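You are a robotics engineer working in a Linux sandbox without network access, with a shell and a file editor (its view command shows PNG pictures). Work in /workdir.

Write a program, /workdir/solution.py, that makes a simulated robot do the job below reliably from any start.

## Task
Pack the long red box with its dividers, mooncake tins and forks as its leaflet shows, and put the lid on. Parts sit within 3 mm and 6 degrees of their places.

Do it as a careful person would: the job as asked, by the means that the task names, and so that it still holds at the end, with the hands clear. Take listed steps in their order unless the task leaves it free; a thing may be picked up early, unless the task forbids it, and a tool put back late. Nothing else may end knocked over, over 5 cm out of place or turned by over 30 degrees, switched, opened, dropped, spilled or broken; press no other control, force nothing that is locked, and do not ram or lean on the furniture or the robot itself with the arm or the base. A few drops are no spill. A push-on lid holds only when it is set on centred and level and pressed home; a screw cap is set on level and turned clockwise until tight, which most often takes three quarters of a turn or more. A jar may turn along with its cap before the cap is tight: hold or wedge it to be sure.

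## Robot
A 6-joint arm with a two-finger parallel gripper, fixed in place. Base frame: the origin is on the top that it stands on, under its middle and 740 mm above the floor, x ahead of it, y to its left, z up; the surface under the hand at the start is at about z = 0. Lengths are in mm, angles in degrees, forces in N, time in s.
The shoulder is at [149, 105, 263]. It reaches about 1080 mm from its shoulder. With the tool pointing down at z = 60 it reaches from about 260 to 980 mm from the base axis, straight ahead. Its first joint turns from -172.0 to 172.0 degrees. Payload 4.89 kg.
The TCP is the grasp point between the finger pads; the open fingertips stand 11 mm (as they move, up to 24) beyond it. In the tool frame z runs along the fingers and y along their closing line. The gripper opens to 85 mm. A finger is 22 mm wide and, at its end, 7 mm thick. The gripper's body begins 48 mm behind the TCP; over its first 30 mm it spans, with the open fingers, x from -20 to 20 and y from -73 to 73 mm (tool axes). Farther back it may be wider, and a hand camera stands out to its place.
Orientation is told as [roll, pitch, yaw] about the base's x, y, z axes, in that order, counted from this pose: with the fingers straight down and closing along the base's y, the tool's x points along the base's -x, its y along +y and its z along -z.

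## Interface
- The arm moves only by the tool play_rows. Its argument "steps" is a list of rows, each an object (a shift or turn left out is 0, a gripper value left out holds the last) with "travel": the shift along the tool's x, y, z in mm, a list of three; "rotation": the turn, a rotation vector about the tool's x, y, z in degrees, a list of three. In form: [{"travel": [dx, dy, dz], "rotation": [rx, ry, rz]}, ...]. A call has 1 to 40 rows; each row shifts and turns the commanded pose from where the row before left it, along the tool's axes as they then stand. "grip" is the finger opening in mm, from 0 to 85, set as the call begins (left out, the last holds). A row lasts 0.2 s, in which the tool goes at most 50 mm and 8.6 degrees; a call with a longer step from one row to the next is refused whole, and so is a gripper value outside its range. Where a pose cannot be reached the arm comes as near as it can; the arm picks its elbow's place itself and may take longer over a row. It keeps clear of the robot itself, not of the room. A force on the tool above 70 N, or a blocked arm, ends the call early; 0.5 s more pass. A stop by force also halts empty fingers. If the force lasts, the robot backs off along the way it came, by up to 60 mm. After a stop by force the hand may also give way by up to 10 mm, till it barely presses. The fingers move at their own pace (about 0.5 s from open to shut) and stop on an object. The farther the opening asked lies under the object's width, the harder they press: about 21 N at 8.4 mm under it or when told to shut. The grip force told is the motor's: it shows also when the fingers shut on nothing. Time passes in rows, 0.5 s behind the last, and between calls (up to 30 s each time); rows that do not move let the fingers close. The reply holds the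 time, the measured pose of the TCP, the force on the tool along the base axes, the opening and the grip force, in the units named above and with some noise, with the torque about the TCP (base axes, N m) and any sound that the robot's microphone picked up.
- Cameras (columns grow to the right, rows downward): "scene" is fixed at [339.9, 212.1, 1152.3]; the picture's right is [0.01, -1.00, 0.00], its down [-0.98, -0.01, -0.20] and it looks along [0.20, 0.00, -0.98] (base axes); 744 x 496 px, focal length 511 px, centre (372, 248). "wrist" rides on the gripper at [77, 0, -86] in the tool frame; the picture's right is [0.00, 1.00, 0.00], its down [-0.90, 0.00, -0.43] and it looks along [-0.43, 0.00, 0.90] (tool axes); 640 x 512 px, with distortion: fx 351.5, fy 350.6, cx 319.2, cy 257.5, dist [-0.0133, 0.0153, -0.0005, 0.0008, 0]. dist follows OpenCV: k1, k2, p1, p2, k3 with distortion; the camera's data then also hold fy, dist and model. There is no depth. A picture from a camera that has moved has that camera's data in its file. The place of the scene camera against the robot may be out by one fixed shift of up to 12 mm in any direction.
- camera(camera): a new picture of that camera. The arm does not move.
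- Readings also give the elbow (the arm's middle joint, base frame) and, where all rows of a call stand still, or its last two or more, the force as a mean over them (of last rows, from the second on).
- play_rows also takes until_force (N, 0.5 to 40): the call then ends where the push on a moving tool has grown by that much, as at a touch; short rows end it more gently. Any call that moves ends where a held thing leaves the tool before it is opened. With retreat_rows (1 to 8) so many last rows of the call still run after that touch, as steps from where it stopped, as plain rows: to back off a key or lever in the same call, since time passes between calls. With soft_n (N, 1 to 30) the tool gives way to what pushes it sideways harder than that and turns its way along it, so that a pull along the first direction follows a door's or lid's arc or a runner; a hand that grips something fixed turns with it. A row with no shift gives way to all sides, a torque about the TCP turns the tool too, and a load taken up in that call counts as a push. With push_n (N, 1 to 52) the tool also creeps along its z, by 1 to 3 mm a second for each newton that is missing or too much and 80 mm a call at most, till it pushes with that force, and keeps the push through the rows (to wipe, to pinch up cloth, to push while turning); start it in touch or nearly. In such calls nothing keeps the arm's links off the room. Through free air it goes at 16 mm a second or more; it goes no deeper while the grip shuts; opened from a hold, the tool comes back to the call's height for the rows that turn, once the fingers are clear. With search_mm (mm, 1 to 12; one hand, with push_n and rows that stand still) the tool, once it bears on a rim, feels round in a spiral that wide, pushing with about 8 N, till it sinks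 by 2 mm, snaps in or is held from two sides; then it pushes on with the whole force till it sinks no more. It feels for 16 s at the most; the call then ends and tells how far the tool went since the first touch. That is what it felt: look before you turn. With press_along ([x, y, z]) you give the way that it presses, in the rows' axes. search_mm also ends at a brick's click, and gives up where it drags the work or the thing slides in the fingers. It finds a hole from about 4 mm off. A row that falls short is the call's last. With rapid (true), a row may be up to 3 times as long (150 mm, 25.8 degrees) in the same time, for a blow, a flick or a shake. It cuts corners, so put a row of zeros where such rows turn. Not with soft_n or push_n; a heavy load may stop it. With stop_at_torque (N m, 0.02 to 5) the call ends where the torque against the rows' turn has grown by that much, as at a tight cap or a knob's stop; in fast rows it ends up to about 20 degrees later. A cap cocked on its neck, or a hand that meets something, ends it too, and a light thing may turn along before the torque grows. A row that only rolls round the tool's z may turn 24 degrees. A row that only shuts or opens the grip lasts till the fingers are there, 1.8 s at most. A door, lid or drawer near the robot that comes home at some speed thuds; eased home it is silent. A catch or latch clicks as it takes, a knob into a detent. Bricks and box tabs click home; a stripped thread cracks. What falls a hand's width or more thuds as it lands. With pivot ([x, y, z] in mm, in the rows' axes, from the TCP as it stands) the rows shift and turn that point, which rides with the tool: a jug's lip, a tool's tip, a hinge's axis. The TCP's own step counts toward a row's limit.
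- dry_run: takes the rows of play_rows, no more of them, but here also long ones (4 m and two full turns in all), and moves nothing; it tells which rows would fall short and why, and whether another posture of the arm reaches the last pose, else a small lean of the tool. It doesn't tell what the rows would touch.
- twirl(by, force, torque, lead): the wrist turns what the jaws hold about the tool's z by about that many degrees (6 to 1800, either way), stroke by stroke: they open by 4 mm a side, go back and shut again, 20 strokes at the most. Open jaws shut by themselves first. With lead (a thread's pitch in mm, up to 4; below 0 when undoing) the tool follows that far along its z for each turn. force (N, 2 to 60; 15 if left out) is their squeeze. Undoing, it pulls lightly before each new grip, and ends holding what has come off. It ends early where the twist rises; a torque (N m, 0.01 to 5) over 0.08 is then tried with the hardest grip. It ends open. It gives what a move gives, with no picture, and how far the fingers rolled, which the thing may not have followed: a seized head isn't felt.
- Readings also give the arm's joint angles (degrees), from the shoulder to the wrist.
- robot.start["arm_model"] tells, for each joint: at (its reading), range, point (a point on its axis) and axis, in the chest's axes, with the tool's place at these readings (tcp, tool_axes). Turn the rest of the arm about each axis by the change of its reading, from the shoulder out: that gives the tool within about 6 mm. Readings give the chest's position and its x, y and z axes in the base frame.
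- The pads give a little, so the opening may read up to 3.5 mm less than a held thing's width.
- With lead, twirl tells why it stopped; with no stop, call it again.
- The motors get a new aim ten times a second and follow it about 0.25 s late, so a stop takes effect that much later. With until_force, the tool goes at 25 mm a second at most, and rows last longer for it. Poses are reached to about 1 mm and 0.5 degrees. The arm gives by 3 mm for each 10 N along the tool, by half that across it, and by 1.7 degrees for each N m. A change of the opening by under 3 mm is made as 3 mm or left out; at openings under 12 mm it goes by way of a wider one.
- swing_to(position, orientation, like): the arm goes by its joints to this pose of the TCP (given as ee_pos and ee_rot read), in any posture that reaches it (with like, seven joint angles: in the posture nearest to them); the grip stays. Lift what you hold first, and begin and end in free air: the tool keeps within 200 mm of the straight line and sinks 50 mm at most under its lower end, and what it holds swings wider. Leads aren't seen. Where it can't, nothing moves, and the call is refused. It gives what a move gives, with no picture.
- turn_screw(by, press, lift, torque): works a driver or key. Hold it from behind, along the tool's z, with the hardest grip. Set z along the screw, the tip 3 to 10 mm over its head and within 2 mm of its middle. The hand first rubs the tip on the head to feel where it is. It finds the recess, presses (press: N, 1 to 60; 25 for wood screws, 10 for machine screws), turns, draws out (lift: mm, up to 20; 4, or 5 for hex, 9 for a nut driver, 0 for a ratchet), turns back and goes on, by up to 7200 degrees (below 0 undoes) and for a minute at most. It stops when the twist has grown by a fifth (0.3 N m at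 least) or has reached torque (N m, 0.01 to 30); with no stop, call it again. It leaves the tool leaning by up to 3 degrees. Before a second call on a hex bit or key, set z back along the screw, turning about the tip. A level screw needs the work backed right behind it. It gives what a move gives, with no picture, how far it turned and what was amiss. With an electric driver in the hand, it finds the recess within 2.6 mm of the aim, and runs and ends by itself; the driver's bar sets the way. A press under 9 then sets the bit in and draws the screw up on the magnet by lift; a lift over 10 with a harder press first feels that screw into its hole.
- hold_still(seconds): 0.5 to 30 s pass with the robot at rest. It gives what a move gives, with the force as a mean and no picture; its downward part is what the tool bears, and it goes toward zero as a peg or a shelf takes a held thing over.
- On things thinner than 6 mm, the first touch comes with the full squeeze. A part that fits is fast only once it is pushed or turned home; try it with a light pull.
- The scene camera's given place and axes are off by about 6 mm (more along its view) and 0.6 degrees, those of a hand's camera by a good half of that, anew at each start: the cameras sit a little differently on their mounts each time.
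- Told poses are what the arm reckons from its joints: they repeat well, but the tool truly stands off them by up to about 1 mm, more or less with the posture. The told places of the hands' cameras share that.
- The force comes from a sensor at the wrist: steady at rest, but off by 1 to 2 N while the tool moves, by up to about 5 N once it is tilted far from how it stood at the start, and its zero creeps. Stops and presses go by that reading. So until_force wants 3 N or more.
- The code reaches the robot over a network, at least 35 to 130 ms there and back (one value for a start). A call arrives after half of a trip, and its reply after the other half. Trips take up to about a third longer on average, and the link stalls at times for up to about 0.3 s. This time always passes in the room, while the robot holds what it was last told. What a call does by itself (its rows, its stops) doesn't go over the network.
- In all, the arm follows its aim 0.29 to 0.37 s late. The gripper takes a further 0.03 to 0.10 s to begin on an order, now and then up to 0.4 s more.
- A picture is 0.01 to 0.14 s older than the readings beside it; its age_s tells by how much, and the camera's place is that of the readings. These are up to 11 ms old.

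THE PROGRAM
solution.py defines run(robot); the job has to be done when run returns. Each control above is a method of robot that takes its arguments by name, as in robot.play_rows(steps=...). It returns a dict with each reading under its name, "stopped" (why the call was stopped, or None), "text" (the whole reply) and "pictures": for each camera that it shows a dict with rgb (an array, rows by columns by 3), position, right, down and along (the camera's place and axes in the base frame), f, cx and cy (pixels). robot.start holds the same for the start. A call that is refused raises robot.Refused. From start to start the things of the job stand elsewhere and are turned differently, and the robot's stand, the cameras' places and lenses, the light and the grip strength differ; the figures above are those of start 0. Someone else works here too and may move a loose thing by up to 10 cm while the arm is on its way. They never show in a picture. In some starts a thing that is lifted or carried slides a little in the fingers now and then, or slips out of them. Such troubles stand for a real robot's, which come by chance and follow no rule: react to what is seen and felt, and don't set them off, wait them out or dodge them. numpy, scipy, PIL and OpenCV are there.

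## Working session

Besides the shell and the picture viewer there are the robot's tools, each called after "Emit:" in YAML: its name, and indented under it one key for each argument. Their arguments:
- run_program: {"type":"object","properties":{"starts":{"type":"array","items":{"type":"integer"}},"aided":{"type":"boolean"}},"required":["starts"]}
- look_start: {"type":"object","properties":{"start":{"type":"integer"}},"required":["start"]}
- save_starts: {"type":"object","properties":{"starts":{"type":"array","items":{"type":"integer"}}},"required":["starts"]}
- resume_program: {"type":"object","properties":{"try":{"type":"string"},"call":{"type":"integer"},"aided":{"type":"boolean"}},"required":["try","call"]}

Start 0 reads:
time_s: 0.0
ee_pos: [509.4, -205.2, 298.0]
ee_rot: [0.0, 0.1, 0.1]
wrist_force: [0.0, 0.0, 0.0]
torque: [0.0, 0.0, 0.0]
opening: 85.3
grip_force: 0.1
joint angles: [-40.3, 1.7, 0.0, 110.4, 112.1, 90.0, -40.3]
elbow: [74.0, -2.9, 688.0]
chest position: [0.0, -0.0, 263.0]
chest axes: [[1.0, 0.0004, 0.0], [-0.0004, 1.0, 0.0], [0.0, 0.0, 1.0]]
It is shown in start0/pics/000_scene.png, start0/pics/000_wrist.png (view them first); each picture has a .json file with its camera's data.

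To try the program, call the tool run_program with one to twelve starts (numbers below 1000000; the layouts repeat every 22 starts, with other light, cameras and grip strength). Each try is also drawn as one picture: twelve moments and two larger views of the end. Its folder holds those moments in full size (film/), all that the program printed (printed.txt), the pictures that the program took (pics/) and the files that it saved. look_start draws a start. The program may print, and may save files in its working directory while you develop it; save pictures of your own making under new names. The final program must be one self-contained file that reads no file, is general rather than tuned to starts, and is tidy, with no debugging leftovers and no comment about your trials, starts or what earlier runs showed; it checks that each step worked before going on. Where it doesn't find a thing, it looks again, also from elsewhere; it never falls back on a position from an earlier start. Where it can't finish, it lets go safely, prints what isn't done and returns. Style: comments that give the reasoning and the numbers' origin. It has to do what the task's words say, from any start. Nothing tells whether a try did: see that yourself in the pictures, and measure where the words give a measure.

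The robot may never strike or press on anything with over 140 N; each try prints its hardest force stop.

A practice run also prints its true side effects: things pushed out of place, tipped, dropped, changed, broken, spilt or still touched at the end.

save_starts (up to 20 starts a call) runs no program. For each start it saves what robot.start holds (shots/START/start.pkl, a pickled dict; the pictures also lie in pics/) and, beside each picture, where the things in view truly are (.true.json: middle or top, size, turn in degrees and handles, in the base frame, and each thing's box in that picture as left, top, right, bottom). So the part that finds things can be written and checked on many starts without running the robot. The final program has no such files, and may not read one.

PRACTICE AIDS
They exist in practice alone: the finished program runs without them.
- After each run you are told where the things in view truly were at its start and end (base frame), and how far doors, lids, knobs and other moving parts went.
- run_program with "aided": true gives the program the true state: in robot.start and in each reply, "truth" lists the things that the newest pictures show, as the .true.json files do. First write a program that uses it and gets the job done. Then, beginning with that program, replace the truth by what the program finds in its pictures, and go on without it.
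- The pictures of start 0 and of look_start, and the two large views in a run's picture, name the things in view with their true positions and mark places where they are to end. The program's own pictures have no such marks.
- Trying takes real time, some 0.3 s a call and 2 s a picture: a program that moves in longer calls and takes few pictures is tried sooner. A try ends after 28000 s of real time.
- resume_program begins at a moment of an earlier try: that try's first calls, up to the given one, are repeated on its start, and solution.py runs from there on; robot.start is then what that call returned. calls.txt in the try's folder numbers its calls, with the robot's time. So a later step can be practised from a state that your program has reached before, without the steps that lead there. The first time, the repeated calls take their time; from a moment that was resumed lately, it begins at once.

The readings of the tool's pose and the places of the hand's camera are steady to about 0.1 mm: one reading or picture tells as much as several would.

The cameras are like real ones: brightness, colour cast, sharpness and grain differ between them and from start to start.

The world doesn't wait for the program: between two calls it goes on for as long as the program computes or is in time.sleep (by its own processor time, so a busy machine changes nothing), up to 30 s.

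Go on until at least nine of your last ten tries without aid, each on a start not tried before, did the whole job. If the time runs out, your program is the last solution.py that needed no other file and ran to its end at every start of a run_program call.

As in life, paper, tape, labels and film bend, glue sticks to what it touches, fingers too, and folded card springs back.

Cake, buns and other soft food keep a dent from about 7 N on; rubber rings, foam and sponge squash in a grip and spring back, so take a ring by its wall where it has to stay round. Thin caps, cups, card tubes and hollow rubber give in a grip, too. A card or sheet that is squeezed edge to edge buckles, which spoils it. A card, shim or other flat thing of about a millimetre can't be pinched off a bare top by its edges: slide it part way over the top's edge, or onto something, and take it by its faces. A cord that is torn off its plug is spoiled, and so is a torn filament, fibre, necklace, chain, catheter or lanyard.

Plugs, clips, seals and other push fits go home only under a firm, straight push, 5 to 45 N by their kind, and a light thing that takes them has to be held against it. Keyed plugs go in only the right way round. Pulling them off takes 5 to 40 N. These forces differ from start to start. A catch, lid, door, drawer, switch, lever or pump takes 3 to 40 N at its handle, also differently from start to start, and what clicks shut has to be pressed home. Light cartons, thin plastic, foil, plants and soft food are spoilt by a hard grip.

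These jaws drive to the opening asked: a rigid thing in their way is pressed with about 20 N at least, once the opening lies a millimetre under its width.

```bash
cd /workdir; ls -laR . | head -50; cat start0/pics/*.json; nproc; free -g; python3 -c "import sys, numpy, scipy, cv2, PIL; print(sys.version, numpy.__version__, scipy.__version__, cv2.__version__)"
```

```text
.:
total 16
drwxr-xr-x  4 agent agent 4096 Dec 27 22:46 .
drwxr-xr-x 22 root  root  4096 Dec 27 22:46 ..
drwxr-xr-x  2 agent agent 4096 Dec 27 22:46 pics
drwxr-xr-x  3 agent agent 4096 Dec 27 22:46 start0

./pics:
total 8
drwxr-xr-x 2 agent agent 4096 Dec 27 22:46 .
drwxr-xr-x 4 agent agent 4096 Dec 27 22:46 ..

./start0:
total 12
drwxr-xr-x 3 agent agent 4096 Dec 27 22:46 .
drwxr-xr-x 4 agent agent 4096 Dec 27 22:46 ..
drwxr-xr-x 2 agent agent 4096 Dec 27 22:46 pics

./start0/pics:
total 1012
drwxr-xr-x 2 agent agent   4096 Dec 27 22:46 .
drwxr-xr-x 3 agent agent   4096 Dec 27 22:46 ..
-rw-r--r-- 1 agent agent    193 Jan  1  1970 000_scene.json
-rw-r--r-- 1 agent agent 567298 Jan  1  1970 000_scene.png
-rw-r--r-- 1 agent agent    266 Jan  1  1970 000_wrist.json
-rw-r--r-- 1 agent agent 450340 Jan  1  1970 000_wrist.png
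{"position": [339.9, 212.1, 1152.3], "right": [0.0053, -1.0, 0.0], "down": [-0.9792, -0.0052, -0.2027], "along": [0.2027, 0.0011, -0.9792], "f": 510.6, "cx": 372.0, "cy": 248.0, "age_s": 0.024}{"position": [432.5, -205.8, 384.2], "right": [0.0, 1.0, -0.0001], "down": [0.9026, -0.0001, 0.4305], "along": [0.4305, 0.0, -0.9026], "f": 351.5, "cx": 319.2, "cy": 257.5, "fy": 350.6, "dist": [-0.0133, 0.0153, -0.0005, 0.0008, 0], "model": "radial", "age_s": 0.03}2
               total        used        free      shared  buff/cache   available
Mem:               3           0           3           0           0           3
Swap:              0           0           0
3.13.15 (main, Aug  5 2026, 12:25:43) [GCC 15.3.0] 2.3.5 1.16.1 4.12.0
```

View /workdir/start0/pics/000_scene.png

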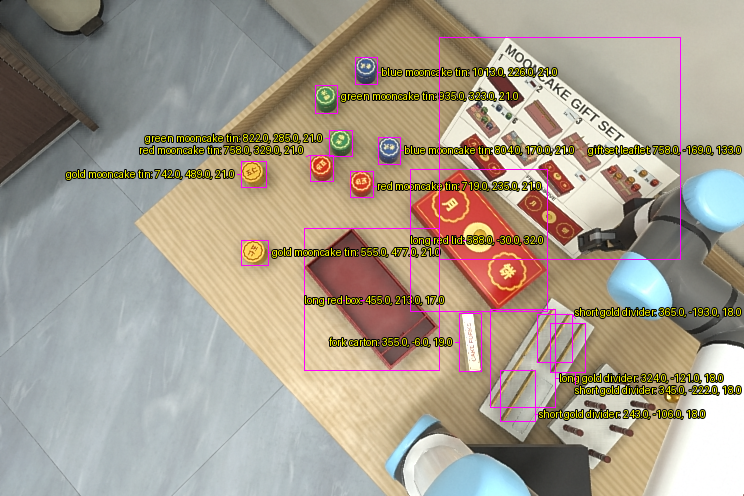

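View /workdir/start0/pics/000_wrist.png

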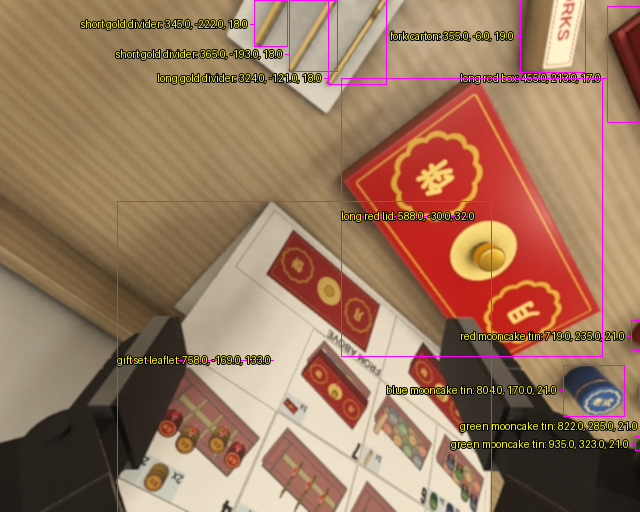

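Emit:
save_starts:
  starts: [0,1,2,3,4,5,6,7,8,9,10,11,12,13,14,15,16,17,18,19]

```text
shots/0: start.pkl, pics/000_scene.true.json, pics/000_wrist.true.json
shots/1: start.pkl, pics/000_scene.true.json, pics/000_wrist.true.json
shots/2: start.pkl, pics/000_scene.true.json, pics/000_wrist.true.json
shots/3: start.pkl, pics/000_scene.true.json, pics/000_wrist.true.json
shots/4: start.pkl, pics/000_scene.true.json, pics/000_wrist.true.json
shots/5: start.pkl, pics/000_scene.true.json, pics/000_wrist.true.json
shots/6: start.pkl, pics/000_scene.true.json, pics/000_wrist.true.json
shots/7: start.pkl, pics/000_scene.true.json, pics/000_wrist.true.json
shots/8: start.pkl, pics/000_scene.true.json, pics/000_wrist.true.json
shots/9: start.pkl, pics/000_scene.true.json, pics/000_wrist.true.json
shots/10: start.pkl, pics/000_scene.true.json, pics/000_wrist.true.json
shots/11: start.pkl, pics/000_scene.true.json, pics/000_wrist.true.json
shots/12: start.pkl, pics/000_scene.true.json, pics/000_wrist.true.json
shots/13: start.pkl, pics/000_scene.true.json, pics/000_wrist.true.json
shots/14: start.pkl, pics/000_scene.true.json, pics/000_wrist.true.json
shots/15: start.pkl, pics/000_scene.true.json, pics/000_wrist.true.json
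shots/16: start.pkl, pics/000_scene.true.json, pics/000_wrist.true.json
shots/17: start.pkl, pics/000_scene.true.json, pics/000_wrist.true.json
shots/18: start.pkl, pics/000_scene.true.json, pics/000_wrist.true.json
shots/19: start.pkl, pics/000_scene.true.json, pics/000_wrist.true.json
```

Emit:
save_starts:
  starts: [20,21,22,23]

```text
shots/20: start.pkl, pics/000_scene.true.json, pics/000_wrist.true.json
shots/21: start.pkl, pics/000_scene.true.json, pics/000_wrist.true.json
shots/22: start.pkl, pics/000_scene.true.json, pics/000_wrist.true.json
shots/23: start.pkl, pics/000_scene.true.json, pics/000_wrist.true.json
```

```bash
cd /workdir; ls shots/0 shots/0/pics; cat shots/0/pics/000_scene.true.json; echo; python3 -c "
import pickle
d=pickle.load(open('shots/0/start.pkl','rb'))
for k,v in d.items():
    if k=='pictures':
        for c,p in v.items(): print(c,{a:(b if a!='rgb' else b.shape) for a,b in p.items()})
    else: print(k,v)
"
python3 -c "
import cv2,numpy as np
for g in range(4):
    ims=[cv2.imread(f'shots/{i}/pics/000_scene.png') for i in range(g*6,g*6+6)]
    for i,im in enumerate(ims): cv2.putText(im,str(g*6+i),(5,25),0,1,(0,0,255),2)
    cv2.imwrite(f'/tmp/m{g}.png',np.vstack([np.hstack(ims[k:k+2]) for k in (0,2,4)]))
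"
```

```text
shots/0:
pics
start.pkl

shots/0/pics:
000_scene.json
000_scene.png
000_scene.true.json
000_wrist.json
000_wrist.png
000_wrist.true.json
{"time_s": 0.0, "things": [{"name": "long red box", "centre": [455.0, 213.0, 17.0], "size": [302.0, 145.0, 34.0], "yaw": -139.0, "tilt": 0, "foot_top_z": [0.0, 34.0], "box": [304, 228, 439, 370]}, {"name": "long gold divider", "centre": [324.0, -121.0, 18.0], "size": [254.0, 3.0, 26.0], "yaw": -36.0, "tilt": 0, "foot_top_z": [5.0, 31.0], "box": [490, 309, 555, 407]}, {"name": "short gold divider", "centre": [243.0, -106.0, 18.0], "size": [128.0, 3.0, 26.0], "yaw": -36.0, "tilt": 0, "foot_top_z": [5.0, 31.0], "box": [500, 370, 535, 421]}, {"name": "short gold divider", "centre": [365.0, -193.0, 18.0], "size": [128.0, 3.0, 26.0], "yaw": -36.0, "tilt": 0, "foot_top_z": [5.0, 31.0], "box": [537, 314, 572, 362]}, {"name": "short gold divider", "centre": [345.0, -222.0, 18.0], "size": [128.0, 3.0, 26.0], "yaw": -36.0, "tilt": 0, "foot_top_z": [5.0, 31.0], "box": [550, 323, 585, 372]}, {"name": "fork carton", "centre": [355.0, -6.0, 19.0], "size": [24.0, 122.0, 38.0], "yaw": -84.0, "tilt": 0, "foot_top_z": [0.0, 38.0], "box": [459, 313, 481, 371]}, {"name": "red mooncake tin", "centre": [719.0, 235.0, 21.0], "size": [51.0, 51.0, 42.0], "yaw": 99.0, "tilt": 0, "foot_top_z": [0.0, 42.0], "box": [350, 171, 373, 197]}, {"name": "red mooncake tin", "centre": [758.0, 329.0, 21.0], "size": [51.0, 51.0, 42.0], "yaw": 136.0, "tilt": 0, "foot_top_z": [0.0, 42.0], "box": [310, 155, 333, 181]}, {"name": "gold mooncake tin", "centre": [555.0, 477.0, 21.0], "size": [51.0, 51.0, 42.0], "yaw": 153.0, "tilt": 0, "foot_top_z": [0.0, 42.0], "box": [241, 240, 268, 265]}, {"name": "gold mooncake tin", "centre": [742.0, 489.0, 21.0], "size": [51.0, 51.0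, 42.0], "yaw": -62.0, "tilt": 0, "foot_top_z": [0.0, 42.0], "box": [241, 161, 266, 187]}, {"name": "green mooncake tin", "centre": [935.0, 323.0, 21.0], "size": [51.0, 51.0, 42.0], "yaw": 33.0, "tilt": 0, "foot_top_z": [0.0, 42.0], "box": [315, 85, 337, 113]}, {"name": "green mooncake tin", "centre": [822.0, 285.0, 21.0], "size": [51.0, 51.0, 42.0], "yaw": 153.0, "tilt": 0, "foot_top_z": [0.0, 42.0], "box": [329, 130, 352, 156]}, {"name": "blue mooncake tin", "centre": [804.0, 170.0, 21.0], "size": [51.0, 51.0, 42.0], "yaw": 85.0, "tilt": 0, "foot_top_z": [0.0, 42.0], "box": [378, 137, 400, 164]}, {"name": "blue mooncake tin", "centre": [1013.0, 226.0, 21.0], "size": [51.0, 51.0, 42.0], "yaw": 84.0, "tilt": 0, "foot_top_z": [0.0, 42.0], "box": [355, 57, 377, 84]}, {"name": "long red lid", "centre": [588.0, -30.0, 32.0], "size": [302.0, 145.0, 64.0], "yaw": -142.0, "tilt": 0, "foot_top_z": [0.0, 64.0], "box": [410, 169, 547, 311]}, {"name": "gift set leaflet", "centre": [758.0, -169.0, 133.0], "size": [420.0, 193.0, 265.0], "yaw": -133.0, "tilt": 0, "foot_top_z": [0.0, 265.0], "box": [439, 37, 680, 259]}]}
stopped None
text time_s: 0.0
ee_pos: [509.4, -205.2, 298.0]
ee_rot: [0.0, 0.1, 0.1]
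wrist_force: [0.0, 0.0, 0.0]
torque: [0.0, 0.0, 0.0]
opening: 85.3
grip_force: 0.1
joint angles: [-40.3, 1.7, 0.0, 110.4, 112.1, 90.0, -40.3]
elbow: [74.0, -2.9, 688.0]
chest position: [0.0, -0.0, 263.0]
chest axes: [[1.0, 0.0004, 0.0], [-0.0004, 1.0, 0.0], [0.0, 0.0, 1.0]]
time_s 0.0
ee_pos [509.4, -205.2, 298.0]
ee_rot [0.0, 0.1, 0.1]
wrist_force [0.0, 0.0, 0.0]
torque [0.0, 0.0, 0.0]
opening 85.3
grip_force 0.1
joint angles [-40.3, 1.7, 0.0, 110.4, 112.1, 90.0, -40.3]
elbow [74.0, -2.9, 688.0]
chest position [0.0, -0.0, 263.0]
chest axes [[1.0, 0.0004, 0.0], [-0.0004, 1.0, 0.0], [0.0, 0.0, 1.0]]
scene {'position': array([ 339.9,  212.1, 1152.3]), 'right': array([ 0.0053, -1.    ,  0.    ]), 'down': array([-0.9792, -0.0052, -0.2027]), 'along': array([ 0.2027,  0.0011, -0.9792]), 'f': 510.6, 'cx': 372.0, 'cy': 248.0, 'age_s': 0.024, 'rgb': (496, 744, 3)}
wrist {'position': array([ 432.5, -205.8,  384.2]), 'right': array([ 0.e+00,  1.e+00, -1.e-04]), 'down': array([ 9.026e-01, -1.000e-04,  4.305e-01]), 'along': array([ 0.4305,  0.    , -0.9026]), 'f': 351.5, 'cx': 319.2, 'cy': 257.5, 'fy': 350.6, 'dist': array([-0.0133,  0.0153, -0.0005,  0.0008,  0.    ]), 'model': 'radial', 'age_s': 0.03, 'rgb': (512, 640, 3)}
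arm_model {'at': [-40.28, 1.72, 0.0, 110.41, 112.08, 90.02, -40.33], 'range': [[-170.0, 170.0], [-95.0, 112.0], [0.0, 0.0], [2.0, 164.0], [-66.0, 273.0], [-170.0, 170.0], [-175.0, 175.0]], 'point': [[60.0, 0.0, 0.0], [149.2, 105.3, 0.0], [149.2, 105.3, 0.0], [74.3, -2.9, 424.8], [351.3, -237.7, 277.2], [433.4, -140.8, 277.2], [509.6, -205.4, 177.1]], 'axis': [[0.0, 0.0, 1.0], [0.6465, 0.7629, 0.0], [0.0, 0.0, 0.0], [0.6465, 0.7629, 0.0], [-0.6465, -0.7629, 0.0], [-0.7629, 0.6465, 0.0009], [-0.0009, 0.0003, -1.0]], 'slides': [False, False, False, False, False, False, False], 'tcp': [509.5, -205.3, 35.0], 'tool_axes': [[-1.0, -0.0009, 0.0009], [-0.0009, 1.0, 0.0003], [-0.0009, 0.0003, -1.0]]}
```

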